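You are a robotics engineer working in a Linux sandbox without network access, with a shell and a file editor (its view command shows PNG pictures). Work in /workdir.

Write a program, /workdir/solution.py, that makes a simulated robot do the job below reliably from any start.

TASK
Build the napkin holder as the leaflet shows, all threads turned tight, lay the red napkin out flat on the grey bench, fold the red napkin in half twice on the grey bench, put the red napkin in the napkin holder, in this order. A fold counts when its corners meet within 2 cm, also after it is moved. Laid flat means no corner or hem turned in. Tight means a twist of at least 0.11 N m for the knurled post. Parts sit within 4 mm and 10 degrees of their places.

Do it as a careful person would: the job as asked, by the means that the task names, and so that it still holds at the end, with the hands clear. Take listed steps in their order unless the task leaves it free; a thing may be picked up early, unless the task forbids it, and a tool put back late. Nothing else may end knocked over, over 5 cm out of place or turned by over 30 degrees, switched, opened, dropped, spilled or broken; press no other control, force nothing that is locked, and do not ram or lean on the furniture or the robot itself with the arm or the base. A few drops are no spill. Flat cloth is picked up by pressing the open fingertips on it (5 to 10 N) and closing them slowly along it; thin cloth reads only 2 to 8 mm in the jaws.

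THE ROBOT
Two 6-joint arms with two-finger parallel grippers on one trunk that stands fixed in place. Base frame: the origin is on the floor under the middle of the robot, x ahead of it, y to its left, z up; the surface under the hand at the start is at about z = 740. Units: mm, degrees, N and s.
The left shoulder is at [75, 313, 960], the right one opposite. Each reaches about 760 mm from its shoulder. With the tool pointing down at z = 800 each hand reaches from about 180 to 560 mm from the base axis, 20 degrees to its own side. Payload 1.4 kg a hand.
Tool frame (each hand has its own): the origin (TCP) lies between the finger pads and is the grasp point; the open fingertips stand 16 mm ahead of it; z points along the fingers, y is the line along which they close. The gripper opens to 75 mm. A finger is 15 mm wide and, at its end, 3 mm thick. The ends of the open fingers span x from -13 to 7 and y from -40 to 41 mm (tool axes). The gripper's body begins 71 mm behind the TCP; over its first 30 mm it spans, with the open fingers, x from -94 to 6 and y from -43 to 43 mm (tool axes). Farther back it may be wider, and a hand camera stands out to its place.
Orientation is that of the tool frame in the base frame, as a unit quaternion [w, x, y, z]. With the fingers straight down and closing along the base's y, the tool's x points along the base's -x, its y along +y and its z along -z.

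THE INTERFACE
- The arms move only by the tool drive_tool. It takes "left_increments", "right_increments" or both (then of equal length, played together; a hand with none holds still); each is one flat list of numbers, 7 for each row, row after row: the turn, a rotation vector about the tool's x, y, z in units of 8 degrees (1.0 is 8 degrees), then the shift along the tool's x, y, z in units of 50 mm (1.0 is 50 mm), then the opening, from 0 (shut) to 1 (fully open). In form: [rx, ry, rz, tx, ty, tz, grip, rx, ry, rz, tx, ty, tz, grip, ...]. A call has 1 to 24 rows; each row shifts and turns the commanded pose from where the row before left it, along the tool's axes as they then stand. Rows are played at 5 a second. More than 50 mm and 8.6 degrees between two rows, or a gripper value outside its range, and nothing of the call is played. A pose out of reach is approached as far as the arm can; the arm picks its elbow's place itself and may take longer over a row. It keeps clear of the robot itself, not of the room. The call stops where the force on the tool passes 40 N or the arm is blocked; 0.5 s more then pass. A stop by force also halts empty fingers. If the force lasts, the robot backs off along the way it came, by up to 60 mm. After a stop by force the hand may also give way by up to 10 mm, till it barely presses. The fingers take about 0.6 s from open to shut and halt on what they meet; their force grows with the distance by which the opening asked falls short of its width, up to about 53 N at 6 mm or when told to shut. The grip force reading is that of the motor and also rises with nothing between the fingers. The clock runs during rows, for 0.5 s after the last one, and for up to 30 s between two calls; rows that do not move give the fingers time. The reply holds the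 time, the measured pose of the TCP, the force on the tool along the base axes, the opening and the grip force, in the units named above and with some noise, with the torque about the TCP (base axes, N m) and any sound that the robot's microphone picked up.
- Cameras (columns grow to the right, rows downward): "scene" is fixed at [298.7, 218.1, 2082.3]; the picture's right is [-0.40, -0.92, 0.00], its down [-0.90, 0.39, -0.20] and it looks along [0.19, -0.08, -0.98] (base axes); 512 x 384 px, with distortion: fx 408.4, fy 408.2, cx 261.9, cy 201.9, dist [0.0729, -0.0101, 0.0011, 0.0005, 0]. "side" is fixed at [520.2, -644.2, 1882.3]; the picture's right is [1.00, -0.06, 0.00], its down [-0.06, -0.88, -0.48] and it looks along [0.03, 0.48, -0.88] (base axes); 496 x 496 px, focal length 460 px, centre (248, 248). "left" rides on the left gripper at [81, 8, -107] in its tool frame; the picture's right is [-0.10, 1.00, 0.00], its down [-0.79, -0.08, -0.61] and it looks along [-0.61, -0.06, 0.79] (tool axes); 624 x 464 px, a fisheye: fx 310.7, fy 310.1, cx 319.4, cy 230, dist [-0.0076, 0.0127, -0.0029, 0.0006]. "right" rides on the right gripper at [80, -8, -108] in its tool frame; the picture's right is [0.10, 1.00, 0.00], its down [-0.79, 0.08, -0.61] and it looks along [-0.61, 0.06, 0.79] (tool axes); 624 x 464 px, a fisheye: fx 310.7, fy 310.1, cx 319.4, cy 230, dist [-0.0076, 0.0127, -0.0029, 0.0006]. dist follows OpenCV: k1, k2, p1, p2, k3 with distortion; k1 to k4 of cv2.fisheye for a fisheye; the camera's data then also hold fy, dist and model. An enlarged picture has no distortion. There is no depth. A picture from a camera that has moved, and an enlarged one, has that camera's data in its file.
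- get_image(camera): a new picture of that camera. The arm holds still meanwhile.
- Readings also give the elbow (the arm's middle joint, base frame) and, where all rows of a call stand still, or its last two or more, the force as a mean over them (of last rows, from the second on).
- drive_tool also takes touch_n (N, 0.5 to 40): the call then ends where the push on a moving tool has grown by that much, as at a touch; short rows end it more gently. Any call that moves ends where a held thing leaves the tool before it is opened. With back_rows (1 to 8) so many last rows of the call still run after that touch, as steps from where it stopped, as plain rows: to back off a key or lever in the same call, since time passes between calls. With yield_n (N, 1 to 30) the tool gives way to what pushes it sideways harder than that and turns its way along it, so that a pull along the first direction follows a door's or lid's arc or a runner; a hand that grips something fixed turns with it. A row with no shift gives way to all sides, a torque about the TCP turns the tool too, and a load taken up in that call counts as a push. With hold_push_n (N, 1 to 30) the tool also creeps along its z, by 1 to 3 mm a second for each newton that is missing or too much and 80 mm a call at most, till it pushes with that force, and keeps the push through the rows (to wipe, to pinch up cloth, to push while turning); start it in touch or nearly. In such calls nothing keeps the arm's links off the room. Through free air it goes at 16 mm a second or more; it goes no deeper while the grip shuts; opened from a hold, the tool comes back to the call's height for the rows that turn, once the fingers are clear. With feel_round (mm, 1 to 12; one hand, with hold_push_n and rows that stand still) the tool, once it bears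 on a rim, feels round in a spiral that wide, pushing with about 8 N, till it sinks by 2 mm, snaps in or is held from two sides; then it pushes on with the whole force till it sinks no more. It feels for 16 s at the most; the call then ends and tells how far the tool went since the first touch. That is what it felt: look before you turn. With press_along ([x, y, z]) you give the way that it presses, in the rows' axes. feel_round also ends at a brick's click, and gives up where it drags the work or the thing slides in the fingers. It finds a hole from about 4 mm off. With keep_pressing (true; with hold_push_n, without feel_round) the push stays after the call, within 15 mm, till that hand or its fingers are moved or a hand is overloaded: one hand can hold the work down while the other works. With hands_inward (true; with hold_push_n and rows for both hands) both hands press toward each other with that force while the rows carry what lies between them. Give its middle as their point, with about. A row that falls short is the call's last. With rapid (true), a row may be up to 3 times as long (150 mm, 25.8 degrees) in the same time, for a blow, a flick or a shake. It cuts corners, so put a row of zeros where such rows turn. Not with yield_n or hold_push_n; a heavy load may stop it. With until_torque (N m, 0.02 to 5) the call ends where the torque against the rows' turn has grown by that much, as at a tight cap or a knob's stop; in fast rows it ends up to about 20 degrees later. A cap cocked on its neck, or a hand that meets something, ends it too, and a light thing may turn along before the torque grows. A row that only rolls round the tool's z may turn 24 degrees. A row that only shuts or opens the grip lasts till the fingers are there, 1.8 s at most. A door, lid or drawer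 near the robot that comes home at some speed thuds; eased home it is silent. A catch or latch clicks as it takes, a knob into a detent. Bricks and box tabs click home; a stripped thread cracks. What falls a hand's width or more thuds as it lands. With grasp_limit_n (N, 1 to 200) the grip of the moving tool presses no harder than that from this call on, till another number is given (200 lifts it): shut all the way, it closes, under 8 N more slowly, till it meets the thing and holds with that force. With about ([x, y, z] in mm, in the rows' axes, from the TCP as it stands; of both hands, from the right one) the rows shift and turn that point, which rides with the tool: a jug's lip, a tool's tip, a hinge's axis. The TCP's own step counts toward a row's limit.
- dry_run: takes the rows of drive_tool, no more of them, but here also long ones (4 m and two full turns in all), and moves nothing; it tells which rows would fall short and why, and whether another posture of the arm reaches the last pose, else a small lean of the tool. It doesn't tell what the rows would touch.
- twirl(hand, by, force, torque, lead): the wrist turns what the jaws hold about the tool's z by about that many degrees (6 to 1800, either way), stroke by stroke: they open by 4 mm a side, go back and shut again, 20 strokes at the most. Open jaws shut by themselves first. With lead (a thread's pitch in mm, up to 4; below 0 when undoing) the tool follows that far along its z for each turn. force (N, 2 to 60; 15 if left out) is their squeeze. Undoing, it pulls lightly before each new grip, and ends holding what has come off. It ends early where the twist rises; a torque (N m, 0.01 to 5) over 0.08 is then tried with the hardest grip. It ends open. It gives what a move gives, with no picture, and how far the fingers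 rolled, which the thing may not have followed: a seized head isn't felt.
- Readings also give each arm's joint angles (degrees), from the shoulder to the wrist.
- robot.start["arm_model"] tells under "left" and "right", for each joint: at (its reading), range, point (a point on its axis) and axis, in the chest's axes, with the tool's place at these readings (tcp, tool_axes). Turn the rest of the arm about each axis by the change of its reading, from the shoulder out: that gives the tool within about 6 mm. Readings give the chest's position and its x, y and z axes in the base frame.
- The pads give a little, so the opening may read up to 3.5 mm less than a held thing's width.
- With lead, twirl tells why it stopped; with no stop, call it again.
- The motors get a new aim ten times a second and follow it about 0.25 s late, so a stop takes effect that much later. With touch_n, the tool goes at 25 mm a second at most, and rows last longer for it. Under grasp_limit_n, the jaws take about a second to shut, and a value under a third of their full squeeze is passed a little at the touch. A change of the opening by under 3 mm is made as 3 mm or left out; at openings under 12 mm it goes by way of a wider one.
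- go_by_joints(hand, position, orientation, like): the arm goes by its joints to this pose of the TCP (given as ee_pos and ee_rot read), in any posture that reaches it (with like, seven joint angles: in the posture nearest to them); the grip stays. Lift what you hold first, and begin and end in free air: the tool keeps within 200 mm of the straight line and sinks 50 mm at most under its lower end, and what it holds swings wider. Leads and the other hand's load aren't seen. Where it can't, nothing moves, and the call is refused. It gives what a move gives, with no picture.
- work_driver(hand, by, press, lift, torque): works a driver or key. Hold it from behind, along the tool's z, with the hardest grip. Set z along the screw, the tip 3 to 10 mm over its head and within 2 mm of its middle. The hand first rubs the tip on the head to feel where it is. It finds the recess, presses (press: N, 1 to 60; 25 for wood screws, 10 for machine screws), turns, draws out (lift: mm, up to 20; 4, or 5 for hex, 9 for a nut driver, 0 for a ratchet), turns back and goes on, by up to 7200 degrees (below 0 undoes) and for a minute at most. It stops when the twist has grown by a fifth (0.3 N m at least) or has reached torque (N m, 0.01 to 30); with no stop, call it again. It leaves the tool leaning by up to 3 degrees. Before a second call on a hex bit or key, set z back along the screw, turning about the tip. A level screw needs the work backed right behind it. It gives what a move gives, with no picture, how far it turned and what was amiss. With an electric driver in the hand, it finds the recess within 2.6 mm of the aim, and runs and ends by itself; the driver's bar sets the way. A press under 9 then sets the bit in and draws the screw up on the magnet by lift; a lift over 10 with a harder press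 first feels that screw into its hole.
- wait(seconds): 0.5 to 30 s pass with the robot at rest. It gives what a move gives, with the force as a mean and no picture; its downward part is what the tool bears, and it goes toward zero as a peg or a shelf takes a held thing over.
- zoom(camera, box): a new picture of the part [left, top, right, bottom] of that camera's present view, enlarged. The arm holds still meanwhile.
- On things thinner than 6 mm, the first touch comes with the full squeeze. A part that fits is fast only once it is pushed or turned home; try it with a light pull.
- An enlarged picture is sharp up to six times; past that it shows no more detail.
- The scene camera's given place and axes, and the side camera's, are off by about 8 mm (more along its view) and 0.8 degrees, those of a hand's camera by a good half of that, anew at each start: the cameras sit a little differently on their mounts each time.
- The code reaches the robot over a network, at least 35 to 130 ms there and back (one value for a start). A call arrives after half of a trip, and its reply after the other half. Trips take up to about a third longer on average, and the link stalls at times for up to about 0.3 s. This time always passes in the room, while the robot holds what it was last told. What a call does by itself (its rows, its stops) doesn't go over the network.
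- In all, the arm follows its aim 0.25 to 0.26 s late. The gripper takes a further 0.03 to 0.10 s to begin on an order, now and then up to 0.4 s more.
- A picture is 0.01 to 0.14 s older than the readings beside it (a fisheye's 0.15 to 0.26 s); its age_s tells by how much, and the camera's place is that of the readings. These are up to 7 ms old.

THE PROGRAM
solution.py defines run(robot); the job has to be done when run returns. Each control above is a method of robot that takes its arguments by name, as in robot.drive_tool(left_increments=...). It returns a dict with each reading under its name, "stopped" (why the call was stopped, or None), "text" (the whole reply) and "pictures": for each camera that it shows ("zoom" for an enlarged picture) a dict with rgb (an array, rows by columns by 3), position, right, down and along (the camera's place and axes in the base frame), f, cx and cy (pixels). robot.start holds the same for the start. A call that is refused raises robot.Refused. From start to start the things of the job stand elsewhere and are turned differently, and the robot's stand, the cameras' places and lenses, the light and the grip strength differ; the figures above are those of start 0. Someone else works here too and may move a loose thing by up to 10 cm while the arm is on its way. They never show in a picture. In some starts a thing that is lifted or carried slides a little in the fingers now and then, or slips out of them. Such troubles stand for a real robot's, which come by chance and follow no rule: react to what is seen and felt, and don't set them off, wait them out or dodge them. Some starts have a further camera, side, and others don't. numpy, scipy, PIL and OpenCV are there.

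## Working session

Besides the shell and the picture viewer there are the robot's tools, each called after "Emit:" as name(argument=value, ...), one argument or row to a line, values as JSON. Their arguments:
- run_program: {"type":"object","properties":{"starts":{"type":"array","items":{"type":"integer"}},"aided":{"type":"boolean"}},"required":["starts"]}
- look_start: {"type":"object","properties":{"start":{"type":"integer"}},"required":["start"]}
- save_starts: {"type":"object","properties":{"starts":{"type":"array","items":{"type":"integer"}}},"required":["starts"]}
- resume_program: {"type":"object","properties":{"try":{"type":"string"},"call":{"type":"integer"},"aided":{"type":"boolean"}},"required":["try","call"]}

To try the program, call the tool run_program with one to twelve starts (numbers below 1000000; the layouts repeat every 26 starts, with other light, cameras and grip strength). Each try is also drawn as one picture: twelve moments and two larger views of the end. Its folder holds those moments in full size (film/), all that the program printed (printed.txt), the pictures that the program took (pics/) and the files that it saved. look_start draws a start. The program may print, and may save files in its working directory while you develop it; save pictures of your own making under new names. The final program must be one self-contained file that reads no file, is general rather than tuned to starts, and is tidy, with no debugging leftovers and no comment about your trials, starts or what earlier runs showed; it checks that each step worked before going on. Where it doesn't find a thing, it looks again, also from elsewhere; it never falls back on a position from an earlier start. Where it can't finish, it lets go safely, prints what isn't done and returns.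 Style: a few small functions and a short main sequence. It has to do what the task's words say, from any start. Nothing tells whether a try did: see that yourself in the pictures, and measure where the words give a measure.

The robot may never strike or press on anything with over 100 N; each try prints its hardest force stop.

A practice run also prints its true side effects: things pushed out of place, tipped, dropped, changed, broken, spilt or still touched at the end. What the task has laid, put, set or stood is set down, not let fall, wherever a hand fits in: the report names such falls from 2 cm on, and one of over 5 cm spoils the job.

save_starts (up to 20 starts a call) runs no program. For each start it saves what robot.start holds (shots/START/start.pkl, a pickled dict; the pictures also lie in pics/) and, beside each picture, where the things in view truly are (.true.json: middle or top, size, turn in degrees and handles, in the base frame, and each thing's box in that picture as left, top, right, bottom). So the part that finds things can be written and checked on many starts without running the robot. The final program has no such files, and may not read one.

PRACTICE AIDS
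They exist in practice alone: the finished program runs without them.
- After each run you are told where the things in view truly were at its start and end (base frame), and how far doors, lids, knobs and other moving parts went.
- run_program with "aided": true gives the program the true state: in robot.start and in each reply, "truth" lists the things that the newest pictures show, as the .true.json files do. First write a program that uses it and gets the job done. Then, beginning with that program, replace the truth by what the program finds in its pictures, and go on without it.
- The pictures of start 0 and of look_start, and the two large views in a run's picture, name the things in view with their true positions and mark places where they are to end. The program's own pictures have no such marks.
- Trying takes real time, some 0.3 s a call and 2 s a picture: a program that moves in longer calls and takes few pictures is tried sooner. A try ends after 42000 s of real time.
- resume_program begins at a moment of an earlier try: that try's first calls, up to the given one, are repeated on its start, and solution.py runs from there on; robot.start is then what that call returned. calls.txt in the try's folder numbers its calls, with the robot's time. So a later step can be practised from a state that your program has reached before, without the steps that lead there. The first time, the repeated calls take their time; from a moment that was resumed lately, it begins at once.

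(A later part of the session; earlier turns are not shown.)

```bash
cd /workdir && grep -h "heard\]" runs/15[456]_start*/log.txt runs/141_start*/log.txt | sed 's/.*heard\] //' | sed 's/[0-9.]\+/N/g' | sort | uniq -c; grep "heard\]" runs/154_start*/log.txt runs/141_start*/log.txt | grep -A1 pop | cut -c1-140; sed -n 260,304p src/e_parts.py; sed -n 30,70p src/e_parts.py
```

```text
      7 pop
     48 snap
      1 thud, thud
runs/154_start38/log.txt:   [784 heard] pop
runs/154_start38/log.txt:   [785 heard] snap
--
runs/154_start43/log.txt:   [955 heard] pop
runs/154_start43/log.txt:   [956 heard] snap
--
runs/154_start47/log.txt:   [698 heard] pop
runs/154_start47/log.txt:   [930 heard] pop
runs/154_start47/log.txt:   [932 heard] snap
runs/154_start47/log.txt:   [946 heard] pop
runs/154_start47/log.txt:   [947 heard] snap
--
runs/154_start50/log.txt:   [822 heard] pop
runs/154_start50/log.txt:   [823 heard] snap
--
runs/141_start33/log.txt:   [767 heard] pop
runs/141_start33/log.txt:   [768 heard] snap

def right_way_up(view, plate):
    """Of the two poses that fit a name plate's outline, the one with the pale lettering in its upper half."""
    lettering = box((0,), np.linspace(-24, 24, 25), np.linspace(23, 30, 6))
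    return min((plate, plate @ shift(z=40) @ turn(X, 180)), key=lambda t: sample(tone(view, "teal"), view.project(carry(t, lettering))[None]).mean())


def spot(room, part, view, whole):
    """Look for a loose part in a picture, which is all or a piece of the whole; tells whether it was seen."""
    last, best = part.pose, (1.1, None)
    for likely, part.pose in spots(room, part, view):
        near = enlarge(room, whole, part, 13)
        share, found = match(room, part, near, (*[2 + min(room.mishaps, 3)] * 2, 2), (5, 5, 6))
        found = found if share > 0.62 else part.pose
        found = right_way_up(near, found) if part.kind is PLATE else found
        best = max(best, (likely + share, bedded(room, part.kind, found)), key=lambda option: option[0])
        if best[0] > 1.3:
            break
    part.pose = last if best[1] is None else best[1]
    return best[1] is not None


def search(room, part):
    """Find a loose part: first round where it was, then all over the bench, last with the hands' cameras."""
    rig, last = room.rig, room.board if part.pose is None else part.pose
    park(room, *rig.hands)
    places = [room.board @ part.stand, room.holder @ part.seat] if part.stand is not None else []
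    for place in places:
        part.pose, part.on_board = place, place is places[0]
        if measure(room, part, rig.overview(), (4, 4, 1), (2, 2, 3), least=0.3 if part.kind is PLATE else 0.62):
            part.pose = place
            return
    part.pose = None
    for by_hand, centre in itertools.product((False, True), [at(last), *carry(room.bench, box((-200, 160), (380, 0, -380), (0,)))]):
        if by_hand:
            view = whole = look_at(room, rig.left if centre[1] > 0 else rig.right, centre * [1, 1, 0] + BENCH_Z * Z, 330)
        else:
            whole = rig.overview()
            view = rig.zoom(whole, centre * [1, 1, 0] + box((-250, 250), (-250, 250), (BENCH_Z,)))
        if spot(room, part, view, whole):
            return
    part.pose = last
    raise Mishap(f"a {part.kind.name} is nowhere to be seen")


    spins = range(0, 360, 15)
    grips = [g for z, depth in ((10, 9), (18, 9), (26, 9), (13, 13), (24, 13))
             for g in grips_along(shift(z=z) @ turn(X, 90), 15.6, range(0, 360, 10), (0, 15, -15, 30, -30, 45, -45), depth)]
    grips += grips_along(shift(z=48) @ turn(X, 90), 24.8, spins, (0, -20, 20, -40), 10)
    last = [(shift(z=52) @ turn(Z, a) @ DOWN, 24.8, 0) for a in spins]
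    rests = [shift(z=13) @ turn(Y, 85) @ shift(z=-28), shift(z=2), shift(z=58) @ turn(Y, 180)]
    return Kind("post", solids, hulls, grips, last, spins, rests, STUD_TOP - HOLDER_TOP)


def rail_wire():
    bend = np.radians(np.linspace(0, 90, 5))
    half = np.r_[[[0, SOCKET_Y, 0]], np.c_[0 * bend, SOCKET_Y - 14 + 14 * np.cos(bend), 42 + 14 * np.sin(bend)]]
    return np.r_[half, half[::-1] * [1, -1, 1]]


WIRE = rail_wire()


def rail_kind():
    solids = [Solid(rod(a, b, 2.9, 10), "dark") for a, b in zip(WIRE, WIRE[1:])]
    hulls = [(shift(z=56), (0, 76, 0), 3)] + [(shift(y=y, z=27), (0, 0, 24), 3) for y in (-SOCKET_Y, SOCKET_Y)]
    grips = [g for y in (-52, 52) for g in grips_along(shift(y=y, z=56), 6, (0, 20, -20, 40, -40), (0, 20, -20, 35, -35, 50, -50))]
    grips += [g for y in (-52, 52, -62, 62, -26, 26, 0) for g in grips_along(shift(y=y, z=56), 6, (90, -90, 70, -70, 110, -110), (0, 20, -20, 35, -35), 13)]
    last = grips_along(shift(z=56), 6, (0, 7, -7, 14, -14), (0, 15, -15, 30, -30, 42, -42))
    rests = [shift(z=3) @ turn(Y, 90) @ shift(z=-28)]
    return Kind("rail", solids, hulls, grips, last, (0, 180), rests, SOCKET_TOP - HOLDER_TOP)


def plate_kind():
    solids = [Solid((box((-1, 1), (-34, 34), (1, 39))[:, None] + unit(box(*[(-1, 0, 1)] * 3))).reshape(-1, 3), "teal")]
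    hulls = [(shift(z=20), (0, 33, 18), 2)]
    grips = [g for s in (1, -1) for g in grips_along(shift(y=25 * s, z=32), 4, (0,), np.array((0, 15, 30, 45, 60, 75)) * -s, 10)]
    grips += [g for y in (-24, 24) for g in grips_along(shift(y=y, z=20), 40, (90, -90), (0, 15, -15, 30, -30), 14)]
    last = [g for y in (0, 8, -8, 18, -18) for g in grips_along(shift(y=y, z=30), 4, (0,), (0, 15, -15, 30, -30, 45, -45), 6)]
    rests = [shift(z=2) @ turn(Y, 90) @ shift(z=-20)]
    return Kind("name plate", solids, hulls, grips, last, (0, 180), rests, SLOT_TOP - HOLDER_TOP)


POST, RAIL, PLATE = post_kind(), rail_kind(), plate_kind()
```

```bash
cd /workdir && ./py - <<'E'
from sub import sub
import re
# debug helpers out of src
sub('a_vision.py','''


def trace(sights, name):
    pass
''','\n')
sub('e_parts.py',"best, _t = (share, resolve(sight.body)), sight","best = (share, resolve(sight.body))")
sub('e_parts.py',"trace(_t if best[0] else sight,","trace(sight,")
sub('h_handling.py','''def watch_hang(drape):
    pass


def watch_down(drape):
    pass


''','')
sub('h_handling.py','''def watch_pinch(rig, name):
    pass


''','')
sub('h_handling.py',"        watch_down(self)\n","")
sub('f_assemble.py',"        hand.follow([*stroke[now::-3], stroke[0]], rapid=True) if apart(hand.aim, stroke[now])[1] < 10 else travel(room, hand, stroke[0])\n",
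"""        if apart(hand.aim, stroke[now])[1] < 10:
            hand.follow([*stroke[now::-3], stroke[0]], rapid=True)
        else:
            travel(room, hand, stroke[0])
""")
sub('f_assemble.py',"        hand.follow([stroke[3]] * 2) if tight else hand.follow(stroke[3:], until_torque=0.2)\n",
"""        if tight:
            hand.follow([stroke[3]] * 2)
        else:
            hand.follow(stroke[3:], until_torque=0.2)
""")
sub('d_survey.py','''        if good < 3:
            raise Failed(f"the {hand.name} camera does not show the boards")
''','''        require(good >= 3, f"the {hand.name} camera does not show the boards")
''')
# cloth
sub('g_cloth.py','''STRIPES, FIRST_STRIPE = 50.0, 38.5  # from stripe to stripe, and about how far the first is from a hem''',
'''STRIPES, FIRST_STRIPE, UNEVEN = 50.0, 38.5, 3.7  # from stripe to stripe; from a hem to the first, and how much more or less at opposite hems''')
sub('g_cloth.py','''        """The wave of the top layer's stripes, counted inward from the edge that lies in a direction. It moves on by as much as a lower layer sticks out."""''',
'''        """How far the top layer's first stripe is from the edge that lies in a direction."""''')
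sub('g_cloth.py','''        return stripe_wave(self.read(self.red, strip(edge, -outward, steps, np.arange(-15, 16, 3)[:, None] * square_to(outward))), steps)
''','''        reds = self.read(self.red, strip(edge, -outward, steps, np.arange(-15, 16, 3)[:, None] * square_to(outward)))
        return STRIPES + wave_shift(stripe_wave(reds, steps))
''')
sub('g_cloth.py','''def level(room, place):
    """The height of cloth that lies at a place, on the bench or in the holder."""
    return CLOTH_Z + HOLDER_TOP * within(np.r_[place, 0], room.holder, HOLDER_HALF)
''','''def in_holder(room, places):
    return within(places @ np.eye(2, 3), room.holder, HOLDER_HALF)


def level(room, place):
    """The height of cloth that lies at a place, on the bench or in the holder."""
    return CLOTH_Z + HOLDER_TOP * in_holder(room, place)
''')
sub('g_cloth.py','''def seen_shift(hand, cloth, place, guess, reach=18):
    """How far the hand's own camera finds the cloth round a place from where the plan has it."""
    view = hand.picture()
    plan = Plan(view, cloth.level, place + guess[:2] - 64, place + guess[:2] + 64, 1.0)''','''def seen_shift(hand, cloth, pinch, guess, reach=18):
    """How far the hand's own camera finds the cloth round a pinch from where the plan has it. Raised cloth matches less well, and seems
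    to lie farther from the camera; for an even pinch, only the shift along the closing way is then taken."""
    view = hand.picture()
    plan = Plan(view, cloth.level, pinch.place + guess[:2] - 64, pinch.place + guess[:2] + 64, 1.0)''')
sub('g_cloth.py','''    return guess + np.r_[reach - np.array(best), 0.0] * (scores[best] > 0.75)
''','''    trusted = np.outer(pinch.closing, pinch.closing) if pinch.even and scores[best] < 0.93 else np.eye(2)
    return guess + np.r_[trusted @ (reach - np.array(best)), 0.0] * (scores[best] > 0.75)
''')
sub('h_handling.py',"seen_shift(hand, cloth, self.grips[hand][1].place, shifts[hand])","seen_shift(hand, cloth, self.grips[hand][1], shifts[hand])")
s=open('src/h_handling.py').read()
a=s.index('def take_pleats'); b=s.index('def press_through')
s=s[:a]+'''def take_pleats(rig, cloth, targets):
    """Pinch, and pinch anew where the jaws are empty, jammed, or off the middle that they are to hold; returns the corrections of all hands, or of none."""
    shifts, tilts = dict.fromkeys(targets, np.zeros(3)), {hand: pinch.tilt for hand, (_, pinch) in targets.items()}
    deeper = dict(shifts)
    for other_tilt in (3.0, 0.0, 1.5, 1.5):
        pinches = {hand: pinch for hand, (_, pinch) in targets.items()}
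        tools = {hand: moved(tool @ pose(FINGERTIPS) @ turn(X, tilts[hand] * np.sign(tool[:2, 1] @ pinch.closing)) @ pose(-FINGERTIPS), 8 * Z + deeper[hand])
                 for hand, (tool, pinch) in targets.items()}
        sweep(rig, {hand: [moved(tool, shifts[hand])] for hand, tool in tools.items()}, 20)
        rig.settle({hand: moved(tool, shifts[hand]) for hand, tool in tools.items()}, 2.0, 1)
        shifts.update({hand: seen_shift(hand, cloth, pinch, shifts[hand]) for hand, pinch in pinches.items() if pinch.exact})
        for hand, tool in tools.items():
            shifts[hand] = next((share * shifts[hand] for share in (1, 0.7, 0.4) if hand.slack(moved(tool, share * shifts[hand])) > 0), 0 * Z)
        rig.settle({hand: moved(tool, shifts[hand]) for hand, tool in tools.items()}, 1.3, 3)
        watch_pinch(rig, 'before')
        press_and_close(rig, pinches)
        watch_pinch(rig, 'shut')
        for hand, pinch in pinches.items():
            miss = off_middle(hand, cloth, pinch) if pinch.even and hand.width > PLEAT else 0.0
            print("   pinched", hand.name, "tilt", round(tilts[hand], 1), "width", hand.width, *["miss", round(miss, 1)] * pinch.even)
            tilts[hand] = tilts[hand] - np.clip(miss / 7, -1.3, 1.3) if pinch.even else other_tilt
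            if hand.width > PLEAT and (not pinch.even or abs(miss) < 7.5 and hand.width < JAM):
                del targets[hand]
            elif pinch.even and hand.width <= PLEAT:
                deeper[hand] = deeper[hand] + 3 * np.r_[unit(cloth.centre - pinch.place), 0]
        if not targets:
            return {hand: shifts[hand] + deeper[hand] for hand in shifts}
        if all(pinch.even for pinch in pinches.values()):
            press_and_open(rig, {hand: pinches[hand] for hand in targets})
        else:
            let_go(rig, {hand: pinches[hand].opening for hand in targets}, 6)
    return {}


'''+s[b:]
open('src/h_handling.py','w').write(s)
sub('h_handling.py','''def free_place(''','''def part_gap(room, tools, widths):
    """How near a hand that goes through poses comes to the parts that stand in the holder."""
    balls = place_balls(tools, np.concatenate([hand_balls(width) for width in widths]))
    balls = np.linspace(balls[:-1], balls[1:], 4)
    balls = balls[within(balls[..., :3], room.holder, HOLDER_HALF + 50) & (balls @ [0, 0, 1, -1] < BENCH_Z + 95)]
    return min(((block.distance(balls[:, :3]) - balls[:, 3]).min(initial=99) for part in room.parts for block in part.blocks()), default=99)


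def free_place(''')
sub('h_handling.py','''                tools, leans = (np.concatenate(part) for part in zip(*[self.tools(hand, sign, pinch, grip, span) for span in {self.span, self.widest}]))
                margin = hand.slack(tools).min()
''','''                paths, leans = zip(*[self.tools(hand, sign, pinch, grip, span) for span in {self.span, self.widest}])
                tools, leans = np.concatenate(paths), np.concatenate(leans)
                margin = hand.slack(tools).min()
''')
sub('h_handling.py','''                if margin > 1:
                    found.append(''','''                if margin > 1:
                    margin = min(margin, part_gap(self.room, np.array([moved(tool, 30 * Z), tools[0]]), (0, pinch.opening)) / 3 - 1,
                                 *(part_gap(self.room, path, (0, self.parting)) / 3 - 1 for path in paths))
                if margin > 1:
                    found.append(''')
sub('h_handling.py',"shift(-pull.parting / 2, 0, z) for z in (0, 50)","shift(-pull.parting / 2, 0, z) for z in (0, 70)")
sub('h_handling.py',"for share in (0, 0.4, 1)] for hand, path in paths.items()}","for share in (0, 0.35, 1)] for hand, path in paths.items()}")
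sub('h_handling.py','''    def __init__(self, room, pinches, to):
        Carry.__init__(self, room, [[pinch] for pinch in pinches], pinches[0].closing)
        self.parting = 30
        self.stops = np.array([self.start @ shift(x, 0, z) for x, z in ((0, 0), (to, 6), (to - self.parting / 2, 4), (to - self.parting / 2, 50))])
''','''    parting = 30

    def __init__(self, room, pinches):
        Carry.__init__(self, room, [[pinch] for pinch in pinches], pinches[0].closing)
        self.stops = np.array([self.start @ shift(x, 0, z) for x, z in ((0, 0), (4, 6), (-11, 4), (-11, 50))])
''')

s=open('src/i_napkin.py').read()
s=s.replace('''def holds(room, cloth, loose):''','''def holds(room, cloth):''').replace('''    on the `loose` side, which hung lowest, and wide apart''','''    on the near side, which hung lowest, and wide apart''')
s=s.replace("max(cloth.outline @ loose) - min(a.place @ loose, b.place @ loose)","max(a.place[0], b.place[0]) - cloth.outline[:, 0].min()")
s=s.replace("def plan_spread(room, cloth, lays, loose):","def plan_spread(room, cloth, lays):").replace("holds(room, cloth, loose)","holds(room, cloth)").replace("plan_spread(room, cloth, lays, -X[:2])","plan_spread(room, cloth, lays)")
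s=s.replace('''def middle_pinches(cloth, across, insets, aside=0.0):
    """Pinches just inside the edges that lie in a direction and against it, on the napkin's middle line or `aside` farther from the robot."""''','''def middle_pinches(cloth, across, insets):
    """Pinches on the napkin's middle line, just inside the edges that lie in a direction and against it."""''').replace("(covered @ steps / covered.sum() + aside)","(covered @ steps) / covered.sum()")
a=s.index('def plan_tweak'); b=s.index('def plan_turn')
s=s[:a]+'''class Folds:
    """How the folded napkin lies: `opened` points to the open edge of its first fold, and `inward` away from the crease of its last."""

    def __init__(self, flat, fold):
        self.flat, self.first, self.opened = flat, fold.start[:2, 0], fold.start[:2, 0]
        self.follow(fold)

    def follow(self, move):
        self.opened, self.inward = move.turned(self.opened), move.turned(move.start[:2, 0])

    def brim(self, cloth, way, aside=0.0):
        """How far lower layers stick out beyond the top layer's hem that lies in a direction."""
        was = turn(Z, heading(way) - heading(self.opened))[:2, :2] @ self.first
        return cloth.margin(way, aside) - FIRST_STRIPE - UNEVEN * np.sign(self.flat.margin(was) - self.flat.margin(-was))

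    def check_first(self, cloth):
        print("   strip", cloth.rectangle()[1], np.array([self.brim(cloth, self.opened, aside) for aside in (150, 0, -150)] + [self.brim(cloth, s * square_to(self.opened), -62 * s) for s in (1, -1)]))
        expect(np.abs(cloth.rectangle()[1] - (NAPKIN / 2 + 5, NAPKIN)).max() < 14 and max(self.brim(cloth, self.opened, aside) for aside in (150, -150)) < MEETING - 2,
               "the corners of the first fold do not meet")

    def gap(self, cloth):
        """About how far the corners of the twice folded napkin are apart. Those that are hidden show by the size and shape of the outline."""
        (inward, middle, length), (opened, _, width) = cloth.side(self.inward), cloth.side(self.opened)
        aside, fill = 62 * square_to(inward) @ opened, cloth.share * NAPKIN ** 2 / (4 * length * width)
        signs = [1.75 * abs(2 * length - 187), 1.5 * (2 * width - 188), 4 * (188 - 2 * width), 445 * (0.985 - fill), 2.1 * self.brim(cloth, inward, aside),
                 2.1 * self.brim(cloth, opened, -aside), 2 * norm(cloth.outline - middle - length * inward - width * opened).min()]
        print("   signs", np.round(signs))
        return max(signs)


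def plan_tweak(room, cloth, folds):
    folds.check_first(cloth)
    opened, middle, half = cloth.side(folds.opened)
    places = [cloth.edge(middle - half * opened + aside * square_to(opened), -opened) + 45 * opened for aside in (80, -80)]
    return Tweak(room, [Pinch(place, opened, opening=34, press=9, tilt=0.5, drift=0.8) for place in places]).plan()


def second_drape(room, brim, closed):
    pinches = brim._replace(opening=48, tilt=-0.6, brim=True, leans=(20, 27)), closed._replace(opening=LAB["opening"], tilt=-0.6)
    return fold_drape(room, pinches, ((400, 110), (390, 10), (450, 10)), 0)


'''+s[b:]
s=s.replace('''def plan_turn(room, cloth, opened):
    """Turn the once folded napkin on the bench, so that both hands reach the middle of its long edges. `opened` points to its open edge."""
    check_first_fold(cloth, opened)
    opened, middle, _ = cloth.side(opened)''','''def plan_turn(room, cloth, folds):
    """Turn the once folded napkin on the bench, so that both hands reach the middle of its long edges."""
    folds.check_first(cloth)
    opened, middle, _ = cloth.side(folds.opened)''')
a=s.index('def plan_second_fold'); b=s.index('def crease_pinches')
s=s[:a]+'''def plan_second_fold(room, cloth, folds):
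    folds.check_first(cloth)
    return second_drape(room, *middle_pinches(cloth, folds.opened, (np.clip(folds.brim(cloth, folds.opened) - 2, 6.5, 9), LAB["inset"])))


'''+s[b:]
s=s.replace('''def crease_pinches(cloth, inward, opened):
    """At both ends of the second fold, from which the napkin lies `inward`."""
    (inward, middle, length), (opened, _, half), pinches = cloth.side(inward), cloth.side(opened), []''','''def crease_pinches(cloth, folds):
    """At both ends of the second fold."""
    (inward, middle, length), (opened, _, half), pinches = cloth.side(folds.inward), cloth.side(folds.opened), []''')
s=s.replace('''def plan_relay(room, cloth, inward, opened, pull=STOW_PULL):
    """Lift a folded napkin by its last fold, and pull it out afresh on the bench."""
    pinches = crease_pinches(cloth, inward, opened)''','''def plan_relay(room, cloth, folds):
    """Lift the folded napkin by its second fold, and pull it out afresh on the bench."""
    pinches = crease_pinches(cloth, folds)''').replace("middle @ shift(12 - NAPKIN / 4), pull)","middle @ shift(12 - NAPKIN / 4), STOW_PULL)")
s=s.replace("def plan_stow(room, cloth, inward, opened):","def plan_stow(room, cloth, folds):").replace('''    check_second_fold(cloth, inward, opened)
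    pinches = crease_pinches(cloth, inward, opened)''','''    pinches = crease_pinches(cloth, folds)''')
s=s.replace('''        on_holder = within(np.pad(cloth.outline, [(0, 0), (0, 1)]), room.holder, HOLDER_HALF).any()
        if lane(room, room.holder) < LANE - 40 and not on_holder and moves.count("d") < 2:''','''        expect(room.rig.reply["time"] < PATIENCE, "it has taken too long")
        if lane(room, room.holder) < LANE - 40 and not in_holder(room, cloth.outline).any() and moves.count("d") < 2:''')
s=s.replace("folded and not moves and plan_unfolding",'folded and moves in ("", "d") and cloth.share < 0.55 and plan_unfolding')
a=s.index('def bare_brim'); b=s.index('def clear_hands')
s=s[:a]+'''def bare_brim(room, folds):
    """Tweak the once folded napkin till its lower hem sticks out far enough to be pinched alone."""
    for tweaks in itertools.count():
        if folds.brim(look(room), folds.opened) > 5 - tweaks:
            return
        expect(tweaks < 3, "the lower hem stays covered")
        make(room, "bare the lower hem", plan_tweak, folds)


def fold_twice(room, flat):
    """Each move is planned from a look that checks the move before."""
    folds = Folds(flat, make(room, "fold the napkin", plan_first_fold))
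    bare_brim(room, folds)
    folds.follow(make(room, "turn the napkin", plan_turn, folds))
    folds.follow(make(room, "fold the napkin again", plan_second_fold, folds))
    return folds


def stow(room, folds):
    """Put the napkin in the holder if its corners meet. If they only nearly do, or have come apart in the holder, it is laid afresh on the bench."""
    scoops = itertools.count()

    def step():
        cloth = find_napkin(room)
        gap, inside = folds.gap(cloth), in_holder(room, cloth.centre)
        if gap < MEETING and in_holder(room, cloth.outline).all():
            return True
        expect(gap < MEETING + (50 if inside else max(0, 12 - 4 * next(scoops))), "the corners of the second fold do not meet")
        scoop = (plan_stow if gap < MEETING and not inside else plan_relay)(room, cloth, folds)
        scoop.play(cloth)
        folds.follow(scoop)
    persist(room, "put the napkin in the holder", step, lambda: let_go_and_look(room), 4)


def serve_napkin(room):
    """A napkin that has come to lie badly is spread and folded afresh."""
    room.heap, room.rig.heard = [], ""
    for attempt in range(20):
        try:
            return stow(room, fold_twice(room, spread(room, attempt > 0)))
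        except Failed as failure:
            expect(room.rig.reply["time"] < PATIENCE, failure)
            print(f"Beginning again with the napkin: {failure}.")
    raise Failed("the napkin does not come to lie folded in the holder")


'''+s[b:]
s=s.replace('''# ---------------------------------------------------------------- the job

''','''# ---------------------------------------------------------------- the job

PATIENCE = 5000.0  # s of the robot's time, after which the napkin is not spread anew


''').replace('''# ---------------------------------------------------------------- spreading and folding the napkin

''','''# ---------------------------------------------------------------- spreading and folding the napkin

MEETING = 20.0  # corners that are nearer to each other meet
LAB = dict(opening=44, inset=10)


''')
s=s.replace('''        survey(room)
        build_holder(room)''','''        persist(room, "survey the bench", lambda: survey(room) or True, lambda: park(room, *room.rig.hands), 2)
        build_holder(room)''').replace('''        serve_napkin(room)
''','''        serve_napkin(room)
        left = "clicking a rail in again"
        expect(room.rig.heard.count("pop") <= room.rig.heard.count("snap"), "it was heard to come loose")
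''')
open('src/i_napkin.py','w').write(s)
open('build.py','w').write('''"""build.py [test.py]: concatenate src/*.py (+ dev tail + test) into solution.py; without tests the debug lines are left out"""
import sys,glob,re
src=''.join(open(f).read() for f in sorted(glob.glob('/workdir/src/*.py')))
stubs='\\ndef _none(*a): pass\\ntrace=watch_hang=watch_pinch=checkpoint=truth_of=truth_at=_none\\n'
open('/workdir/dev/lib.py','w').write(src+stubs)
if len(sys.argv)>1:
    src+=stubs+open('/workdir/dev/devtail.py').read()+'\\n'+''.join(open(f).read()+'\\n' for f in sys.argv[1:])
else:
    src=re.sub(r'(?m)^ +(print\\("   |trace\\(|checkpoint\\(|watch_(hang|pinch)\\().*\\n','',src)
compile(src,'solution.py','exec')
open('/workdir/solution.py','w').write(src)
''')
E
python3 build.py && python3 -m pyflakes solution.py 2>&1 | head; grep -n "def within" -A4 src/*.py; grep -n "def find_bench" -A22 src/d_survey.py | grep -n "raise\|require\|expect"; grep -n "def find_boards" -A25 src/d_survey.py | grep "raise\|require\|expect\|park"; cat dev/vc.py | head -20; cat dev/smoke2.py
```

```text
python3.13: No module named pyflakes
src/d_survey.py:41:def within(points, centre, half):
src/d_survey.py-42-    return (np.abs(carry(inv(centre), points)[..., :2]) < half).all(-1)
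src/d_survey.py-43-
src/d_survey.py-44-
src/d_survey.py-45-def find_bench(view):
--
src/h_handling.py:21:def within_reach(hand, tools, most=14.0, slack=5.0):
src/h_handling.py-22-    """The tool poses, leaning outward about the fingertips as far as the reach needs, by `most` from one to the next."""
src/h_handling.py-23-    tips = tools[:, :3, 3] + tools[:, :3, :3] @ FINGERTIPS
src/h_handling.py-24-    axes = unit(np.cross((tips - shoulder(hand.side)) * [1, 1, 0], Z))
src/h_handling.py-25-
103-            travel(room, hand, shift(240, 130 * hand.side, 990) @ turn(Z, -25 * hand.side) @ DOWN if inward else park_pose(room, hand))
115-        raise Failed(f"the {hand.name} camera does not show the fingers")
import os
from util import *
def cl(run,name):
    v=kept(run,name); low,high=v.on_level(box((0,v.size[0]-1),(0,v.size[1]-1),(0,))[:,:2],742).min(0)[:2],v.on_level(box((0,v.size[0]-1),(0,v.size[1]-1),(0,))[:,:2],742).max(0)[:2]
    c=Cloth(Plan(v,getattr(v,"level",742),np.maximum(low,(120,-800)),np.minimum(high,(900,600)),1.0),v.grey); c.tc=(np.array(v.truth[0]['own_corners'])+v.off)[:,:2] if v.truth else []; c.open=v.truth[0]['lies_open'] if v.truth else 0
    c.marks=getattr(v,'marks',[])
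    return c
def drawcloth(c,extra=(),scale=1.0,pad=40):
    im=c.plan.rgb.copy(); P=lambda p: tuple(int(round(v)) for v in c.plan.cells(p)[::-1])
    for p in c.outline[::3]: im[P(p)[::-1]]=(255,255,0)
    for t in c.tips:
        cv2.circle(im,P(t.place),2,(0,0,255),-1)
        if t.true>0.05: cv2.putText(im,'%d'%(t.true*100),P(t.place-14*unit(t.ways.sum(0))+[4,-10]),0,.5,(0,0,160),2)
    for i,p in enumerate(extra): cv2.circle(im,P(p),4,(0,255,0),1); cv2.putText(im,str(i),P(p),0,.5,(0,255,255),1)
    for a,b in getattr(c,'marks',[]): cv2.line(im,P(a),P(b),(255,255,255),2)
    u=c.plan.cells(c.outline); a=np.maximum(u.min(0)-pad,0).astype(int); b=(u.max(0)+pad).astype(int)
    return cv2.resize(im[a[0]:b[0],a[1]:b[1]],None,fx=scale,fy=scale,interpolation=cv2.INTER_CUBIC)
from fake import *
room=setup('152_start3',167)
lib.off_middle=lambda *a: 1.0
A,B='144_start3','152_start3'
c=cl(A,'f1')
def show(d): print(type(d).__name__, round(d.cost,1), [(h.name, round(heading(t[0][:3,0])), round(float(np.degrees(np.arccos(-t[0][2,2]))))) for h,t in d.paths(0).items()])
for v in [(28, 34, 0, 9, -6), (28, 34, 0.8, 9, 4), (45, 34, 0.8, 9, 4), (8, 32, 0.8, 6, 3)]:
    t=plan_tweak(room,c,X[:2],(80,-80),*v); show(t)
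t.play(c); park(room,*room.rig.hands)
show(plan_tweak(room,c,X[:2],(80,)))
d=plan_relay(room,c,X[:2],Y[:2],FOLD_PULL); show(d); d.play(c); park(room,*room.rig.hands)
d=plan_unfolding(room,c); show(d)
show(plan_turn(room,c,X[:2]))
c=cl(B,'f2'); d=plan_relay(room,c,X[:2],Y[:2]); show(d); d.play(c); park(room,*room.rig.hands)
d=plan_unfolding(room,c); show(d); d.play(c); park(room,*room.rig.hands)
c=cl(A,'flat'); d=plan_first_fold(room,c); show(d); d.play(c)
```

```bash
cd /workdir/dev && cat > stowchk.py <<'E'
from fake import *
import io,contextlib
def ckn(run,name): return int(re.search(rf'checkpoint {name}: call (\d+)',open(f'/workdir/runs/{run}/log.txt').read())[1])
for run,name in (('154_start38','n15'),('154_start47','n18'),('154_start48','n17'),('154_start43','n15')):
    room=setup(run,ckn(run,name)); c=cl(run,name); f=object.__new__(Folds); f.inward,f.opened=X[:2],Y[:2]
    for k in range(2):
        t=time.process_time(); s=stow_scoop(room,crease_pinches(c,f))
        print(run,'holder',at(room.holder)[:2].round(),round(heading(room.holder[:3,0])),'central',central(room,room.holder),s and (round(s.cost),[(h.name,round(part_gap(room,p,(0,18))),round(part_gap(room,p[-2:],(42,))),round(part_gap(room,p[-1:].repeat(2,0),(42,)))) for h,p in s.paths(0).items()],untwist(inv(room.holder)@s.end).round()),round(time.process_time()-t,1))
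        if s: break
        fr,size=c.rectangle(); room.heap=[Block(fr,(*size/2,0),30)]
        try: place_holder(room,plan_drag(room,central)[1][-1])
        except Failed as e: print(e)
        room.heap=[]
E
../py stowchk.py
```

```text
154_start38 holder [ 436. -290.] 176 central 1.25 (30, [('left', 7, -3, 15), ('right', 7, -4, 15)], array([ 62.,  -0.,  14.,   0.,   0., 180.])) 1.4
154_start47 holder [ 432. -404.] -14 central 0.0 None 0.9
154_start47 holder [ 426. -281.] 16 central 1.5 None 1.6
154_start48 holder [ 404. -271.] -166 central 1.75 None 1.3
154_start48 holder [ 474. -238.] 175 central 3.0 (30, [('left', 8, -2, 16), ('right', 7, -4, 15)], array([ 62.,   0.,  14.,   0.,   0., 180.])) 1.6
154_start43 holder [ 435. -206.] 18 central 1.75 (31, [('left', 7, -3, 16), ('right', 6, -6, 14)], array([-62.,   0.,  14.,   0.,   0.,   0.])) 1.5
```

```bash
cd /workdir && ./py - <<'E'
from sub import sub
sub('h_handling.py','''    roll = 0.0  # the fingers' lean toward the cloth as they take it
''','''    roll = 0.0  # the fingers' lean toward the cloth as they take it
    berth = 7.0  # the least distance to keep from the holder's parts
''')
sub('h_handling.py','''                    margin = min(margin, part_gap(self.room, np.array([moved(tool, 30 * Z), tools[0]]), (0, pinch.opening)) / 3 - 1,
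                                 *(part_gap(self.room, path, (0, self.parting)) / 3 - 1 for path in paths))
''','''                    gaps = [part_gap(self.room, np.array([moved(tools[0], 30 * Z), tools[0]]), (0, pinch.opening))]
                    margin = min(margin, 1 + (min(gaps + [part_gap(self.room, path, (0, self.parting)) for path in paths]) - self.berth) / 3)
''')
sub('h_handling.py','''    roll = 28.0
''','''    roll, berth = 28.0, 1.0
''')
E
python3 build.py; cd dev; ../py stowchk.py; sed 's/^for run,name in/lib.STOW_PULL=STOW_PULL._replace(swing=[(130, 165, 18), (70, 100, 17), (34, 46, 15)],touchdown=[(12, 17, 13), (0, 8, 12)])\nfor run,name in/' stowchk.py > s2.py; ../py s2.py
```

```text
154_start38 holder [ 436. -290.] 176 central 1.25 (23, [('left', 7, -3, 15), ('right', 7, -4, 15)], array([ 62.,  -0.,  14.,   0.,   0., 180.])) 1.5
154_start47 holder [ 432. -404.] -14 central 0.0 None 1.0
154_start47 holder [ 426. -281.] 16 central 1.5 None 1.7
154_start48 holder [ 404. -271.] -166 central 1.75 None 1.5
154_start48 holder [ 474. -238.] 175 central 3.0 (24, [('left', 8, -2, 16), ('right', 7, -4, 15)], array([ 62.,   0.,  14.,   0.,   0., 180.])) 1.6
154_start43 holder [ 435. -206.] 18 central 1.75 (25, [('left', 7, -3, 16), ('right', 6, -6, 14)], array([-62.,   0.,  14.,   0.,   0.,   0.])) 1.5
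154_start38 holder [ 436. -290.] 176 central 1.25 (18, [('left', 11, -1, 20), ('right', 10, -1, 19)], array([ 72.,   0.,  14.,   0.,   0., 180.])) 1.6
154_start47 holder [ 432. -404.] -14 central 0.0 None 1.1
154_start47 holder [ 426. -281.] 16 central 1.5 None 2.0
154_start48 holder [ 404. -271.] -166 central 1.75 (23, [('left', 11, -1, 20), ('right', 7, -3, 19)], array([ 72.,   0.,  14.,   0.,   0., 180.])) 1.8
154_start43 holder [ 435. -206.] 18 central 1.75 (25, [('left', 11, 0, 20), ('right', 7, -3, 19)], array([-72.,   0.,  14.,   0.,   0.,   0.])) 2.1
```

```bash
cd /workdir && ./py - <<'E'
from sub import sub
sub('h_handling.py',"[(130, 165, 18), (70, 100, 18), (34, 46, 20)], [(12, 17, 20), (0, 8, 20)]","[(130, 165, 18), (70, 100, 17), (34, 46, 16)], [(12, 17, 15), (0, 8, 14)]")
E
python3 build.py; cd dev; cat > stowmap.py <<'E'
from fake import *
def ckn(run,name): return int(re.search(rf'checkpoint {name}: call (\d+)',open(f'/workdir/runs/{run}/log.txt').read())[1])
run,name='154_start47','n18'
room=setup(run,ckn(run,name)); c=cl(run,name); f=object.__new__(Folds); f.inward,f.opened=X[:2],Y[:2]; P=crease_pinches(c,f); print([p.place for p in P], [(b.centre.round(),round(b.reach)) for b in room.clutter]); room.clutter=[]
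base=int(sys.argv[1])
for yaw in (-15,0,15,30):
  for y in (-300,-260,-220):
    out=[]
    for x in (410,450,490,530):
        place_holder(room,flat_pose(x,y,base+yaw)); s=stow_scoop(room,P)
        out.append('   -   ' if not s else '%3.0f/%2.0f '%(s.cost,min(part_gap(room,p,(0,18)) for p in s.paths(0).values())))
    print(base+yaw,y,*out)
E
(../py stowmap.py 0 > /tmp/m0 & ../py stowmap.py 180 > /tmp/m1; wait; paste /tmp/m0 /tmp/m1 | cut -c1-260)
```

```text
[array([312.63,  97.02]), array([314.63, -65.98])] [(array([782., 107., 740.]), 178), (array([ 863., -231.,  740.]), 285), (array([ 770., -330.,  740.]), 298), (array([ 795., -539.,  740.]), 293)]	[array([312.63,  97.02]), array([314.63, -65.98])] [(array([782
-15 -300  26/ 6   28/ 6     -       -   	165 -300  26/ 6   32/ 6     -       -   
-15 -260  30/ 4   23/ 8   29/ 6     -   	165 -260  30/ 4   23/ 8   33/ 6     -   
-15 -220  25/ 3   23/ 6   22/ 8     -   	165 -220  25/ 3   23/ 6   24/ 8     -   
0 -300  30/ 4   25/ 7   32/ 4     -   	180 -300  29/ 4   30/ 4   37/ 4     -   
0 -260  28/ 4   23/ 7   23/ 8   32/ 5 	180 -260  28/ 4   23/ 7   24/ 8   32/ 5 
0 -220  27/ 4   20/ 8   21/ 8   25/ 8 	180 -220  27/ 4   20/ 8   22/ 8   25/ 8 
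15 -300    -     30/ 2     -       -   	195 -300    -     34/ 4   40/ 4     -   
15 -260    -     22/ 8   27/ 6   33/ 3 	195 -260  27/ 2   27/ 2   31/ 2   32/13 
15 -220  27/ 4   27/ 4   24/ 9   26/ 8 	195 -220  25/ 4   26/ 4   22/13   31/ 4 
30 -300    -       -       -       -   	210 -300    -       -       -       -   
30 -260    -       -     53/ 2     -   	210 -260    -       -       -       -   
30 -220    -       -     25/ 8   32/ 4 	210 -220  30/19     -       -       -   
```

```bash
cd /workdir && ./py - <<'E'
s=open('tests/hooks.py').read()
a=s.index('    def fold_and_stow'); b=s.index('    def player')
s=s[:a]+'''    def fold_twice(room, flat):
        tell(f'FLAT{(_tm.time() - cur["t0"]) / 60:.0f}'); return o['fold_twice'](room, flat)
    def stow(room, folds):
        o['stow'](room, folds); tell(f'DONE{(_tm.time() - cur["t0"]) / 60:.0f}')
    first, gap = Folds.check_first, Folds.gap
    def note(f, c):
        c.view.ways = f.inward, f.opened; c.view.own = [c.margin(w) - f.brim(c, w) for w in (f.opened, square_to(f.opened), -f.opened, -square_to(f.opened))]; keep(c.view, c.name)
    def check_first(f, c):
        note(f, c); tell('b' + ','.join('%.0f' % f.brim(c, f.opened, a) for a in (150, 0, -150))); first(f, c)
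    def gapped(f, c):
        note(f, c); g = gap(f, c); tell(f'e{g:.0f}'); return g
    Folds.check_first, Folds.gap = check_first, gapped
'''+s[b:]
a=s.index('fold_and_stow=fold_and_stow'); b=s.index('_wrap()\ndef snap')
s=s[:a]+'fold_twice=fold_twice, stow=stow)\n'+s[b:]
s=s.replace(''' + (f'b{wave_shift(c.margin(cur["brim"][0]) / cur["brim"][1]):.0f}' if 'brim' in cur else ''))''',')')
s=s.replace("CAP = 5100; LIMITS = {1: 30, -1: 45}","CAP = 5100")
open('tests/hooks.py','w').write(s)
open('tests/lab2.py','w').write('''CAP = 4100
STARTS = [54, 55, 80, 81, 106, 107, 132, 133, 158, 159, 184, 185]
def lab(room, flat, cycle):
    k = STARTS.index(start_no()) + cycle; LAB['inset'], LAB['opening'] = [(10, 48), (10, 38), (16, 44)][k % 3]; tell('ABC'[k % 3])
    folds = fold_twice(room, flat); stow(room, folds)
    folds.follow(make(room, 'out', plan_relay, folds)); folds.gap(look(room))
''')
E
cat > dog.sh <<'E'
#!/bin/bash
# dog.sh RUN: stop all tries when several of them hit a bug
for i in $(seq 1 600); do sleep 30; n=$(grep -l BUG /workdir/runs/$1_start*/story.txt 2>/dev/null | wc -l); [ $n -ge 4 ] && { echo all > /workdir/stop; exit; }
e=$(grep -L END /workdir/runs/$1_start*/story.txt 2>/dev/null | wc -l); [ $i -gt 20 -a $e -eq 0 ] && exit; done
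E
chmod +x dog.sh; cat > dev/gapchk.py <<'E'
from sqv import *
import io,contextlib
S=sorted(pickle.load(open('/workdir/cache/sq.pk','rb')),key=lambda s:s[2])
S=[s for s in S if (s[0][:3],s[1]) not in [('123','a'),('124','a'),('125','a'),('153','f2'),('155','n31'),('155','n32')] and s[1][0]!='m']
out=[]
for run,name,g in S:
    c,mid,u,w=oriented_cloth(run,name); T=(c.tc-mid)@np.c_[u,w]
    def edge(way,other,a): return (c.edge(mid+c.side(way)[2]*way+a*other,way)-mid)@way
    def marg(way,other,a): return c.margin(way,a*np.sign(square_to(way)@other))
    eu,ew,mu,mw=edge(u,w,62),edge(w,u,62),marg(u,w,62),marg(w,u,62)
    best=min((min(norm(T-(eu-mu+a,ew-mw+b))),a,b) for a in (33.8,41.2) for b in (33.8,41.2) if mu-a>-4 and mw-b>-4) if mu>30 and mw>30 else (9,33.8,33.8)
    f=object.__new__(Folds); f.inward,f.opened=u,w; f.brim=lambda c,way,aside=0: c.margin(way,aside)-1-(best[1] if way@u>0.7 else best[2])
    with contextlib.redirect_stdout(io.StringIO()): out.append(f'{g:.0f}:{f.gap(c):.0f}')
print(*out)
E
cd dev; ../py gapchk.py; cd ..; time ./py dev/labsmoke.py 54 tests/hooks.py tests/full0.py tests/lab0.py tests/lab2.py; grep "strip\|signs" /tmp/000_start54/log.txt; ls hot.py stop
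```

```text
11:16 11:16 11:6 12:17 14:14 16:18 16:23 17:12 17:16 17:16 18:19 19:12 21:20 21:30 22:29 27:52 28:27 28:26 28:32 28:24 30:27 32:56 32:43 34:64 35:13 35:28 36:39 36:36 37:33 38:52 39:28 39:36 41:29 41:29 42:51 46:64 46:48 47:30 52:62 53:62 60:56
1:99 A FLAT0 2:99 F 3:(5,8) b1,0,-0 w 5:(6,10) b3,14,1 T 7:(5,11) b4,13,1 F 8:<14> e14 drag [the holder is not where it w] 9:<14> e14 drag [the holder is not where it w] 10:<14> e14 drag [the holder is not where it w] 11:<14> e14 drag [the holder is not where it w] 12:<14> e14 drag [the holder is not where it w] {I could not put the napkin in } 13:<14> u 14:99 B FLAT1 15:99 F END | 1min

   strip [190. 383.] [ 0.51  0.24 -0.26  4.88  1.13]
   strip [193.01 375.91] [ 2.92 14.26  1.49  9.02  1.48]
   strip [194.45 378.41] [ 3.58 13.03  1.13  7.54  1.24]
   signs [ 14.   4. -11.  14.   3.   6.  10.]
   signs [ 14.   4. -11.  14.   3.   6.  10.]
   signs [ 14.   4. -11.  14.   3.   6.  10.]
   signs [ 14.   4. -11.  14.   3.   6.  10.]
   signs [ 14.   4. -11.  14.   3.   6.  10.]
real	0m41.728s
user	0m41.379s
sys	0m0.527s
ls: cannot access 'hot.py': No such file or directory
ls: cannot access 'stop': No such file or directory
```

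```bash
cd /workdir && cat > tests/lab2.py <<'E'
CAP = 4100
STARTS = [54, 55, 80, 81, 106, 107, 132, 133, 158, 159, 184, 185]
def lab(room, flat, cycle):
    k = STARTS.index(start_no()) + cycle; LAB['inset'], LAB['opening'] = [(10, 48), (10, 38), (16, 44)][k % 3]; tell('ABC'[k % 3])
    folds = fold_twice(room, flat); good = 0
    for i in range(5):
        g = folds.gap(look(room)); good = (good + 1) * (g < MEETING)
        if good == 2: return tell('DONE')
        expect(g < MEETING + max(0, 12 - 4 * i), 'gap')
        folds.follow(make(room, 'relay', plan_relay, folds))
E
./py dev/labsmoke.py 54 tests/hooks.py tests/full0.py tests/lab0.py tests/lab2.py; (nohup ./dog.sh 159 >/dev/null 2>&1 &)
```

```text
1:99 A FLAT0 2:99 F 3:(5,8) b1,0,-0 w 5:(6,10) b3,14,1 T 7:(5,11) b4,13,1 F 8:<14> e14 9:<14> R 10:<17> e12 DONE 11:<17> u 12:99 B FLAT1 13:99 F END | 1min
```

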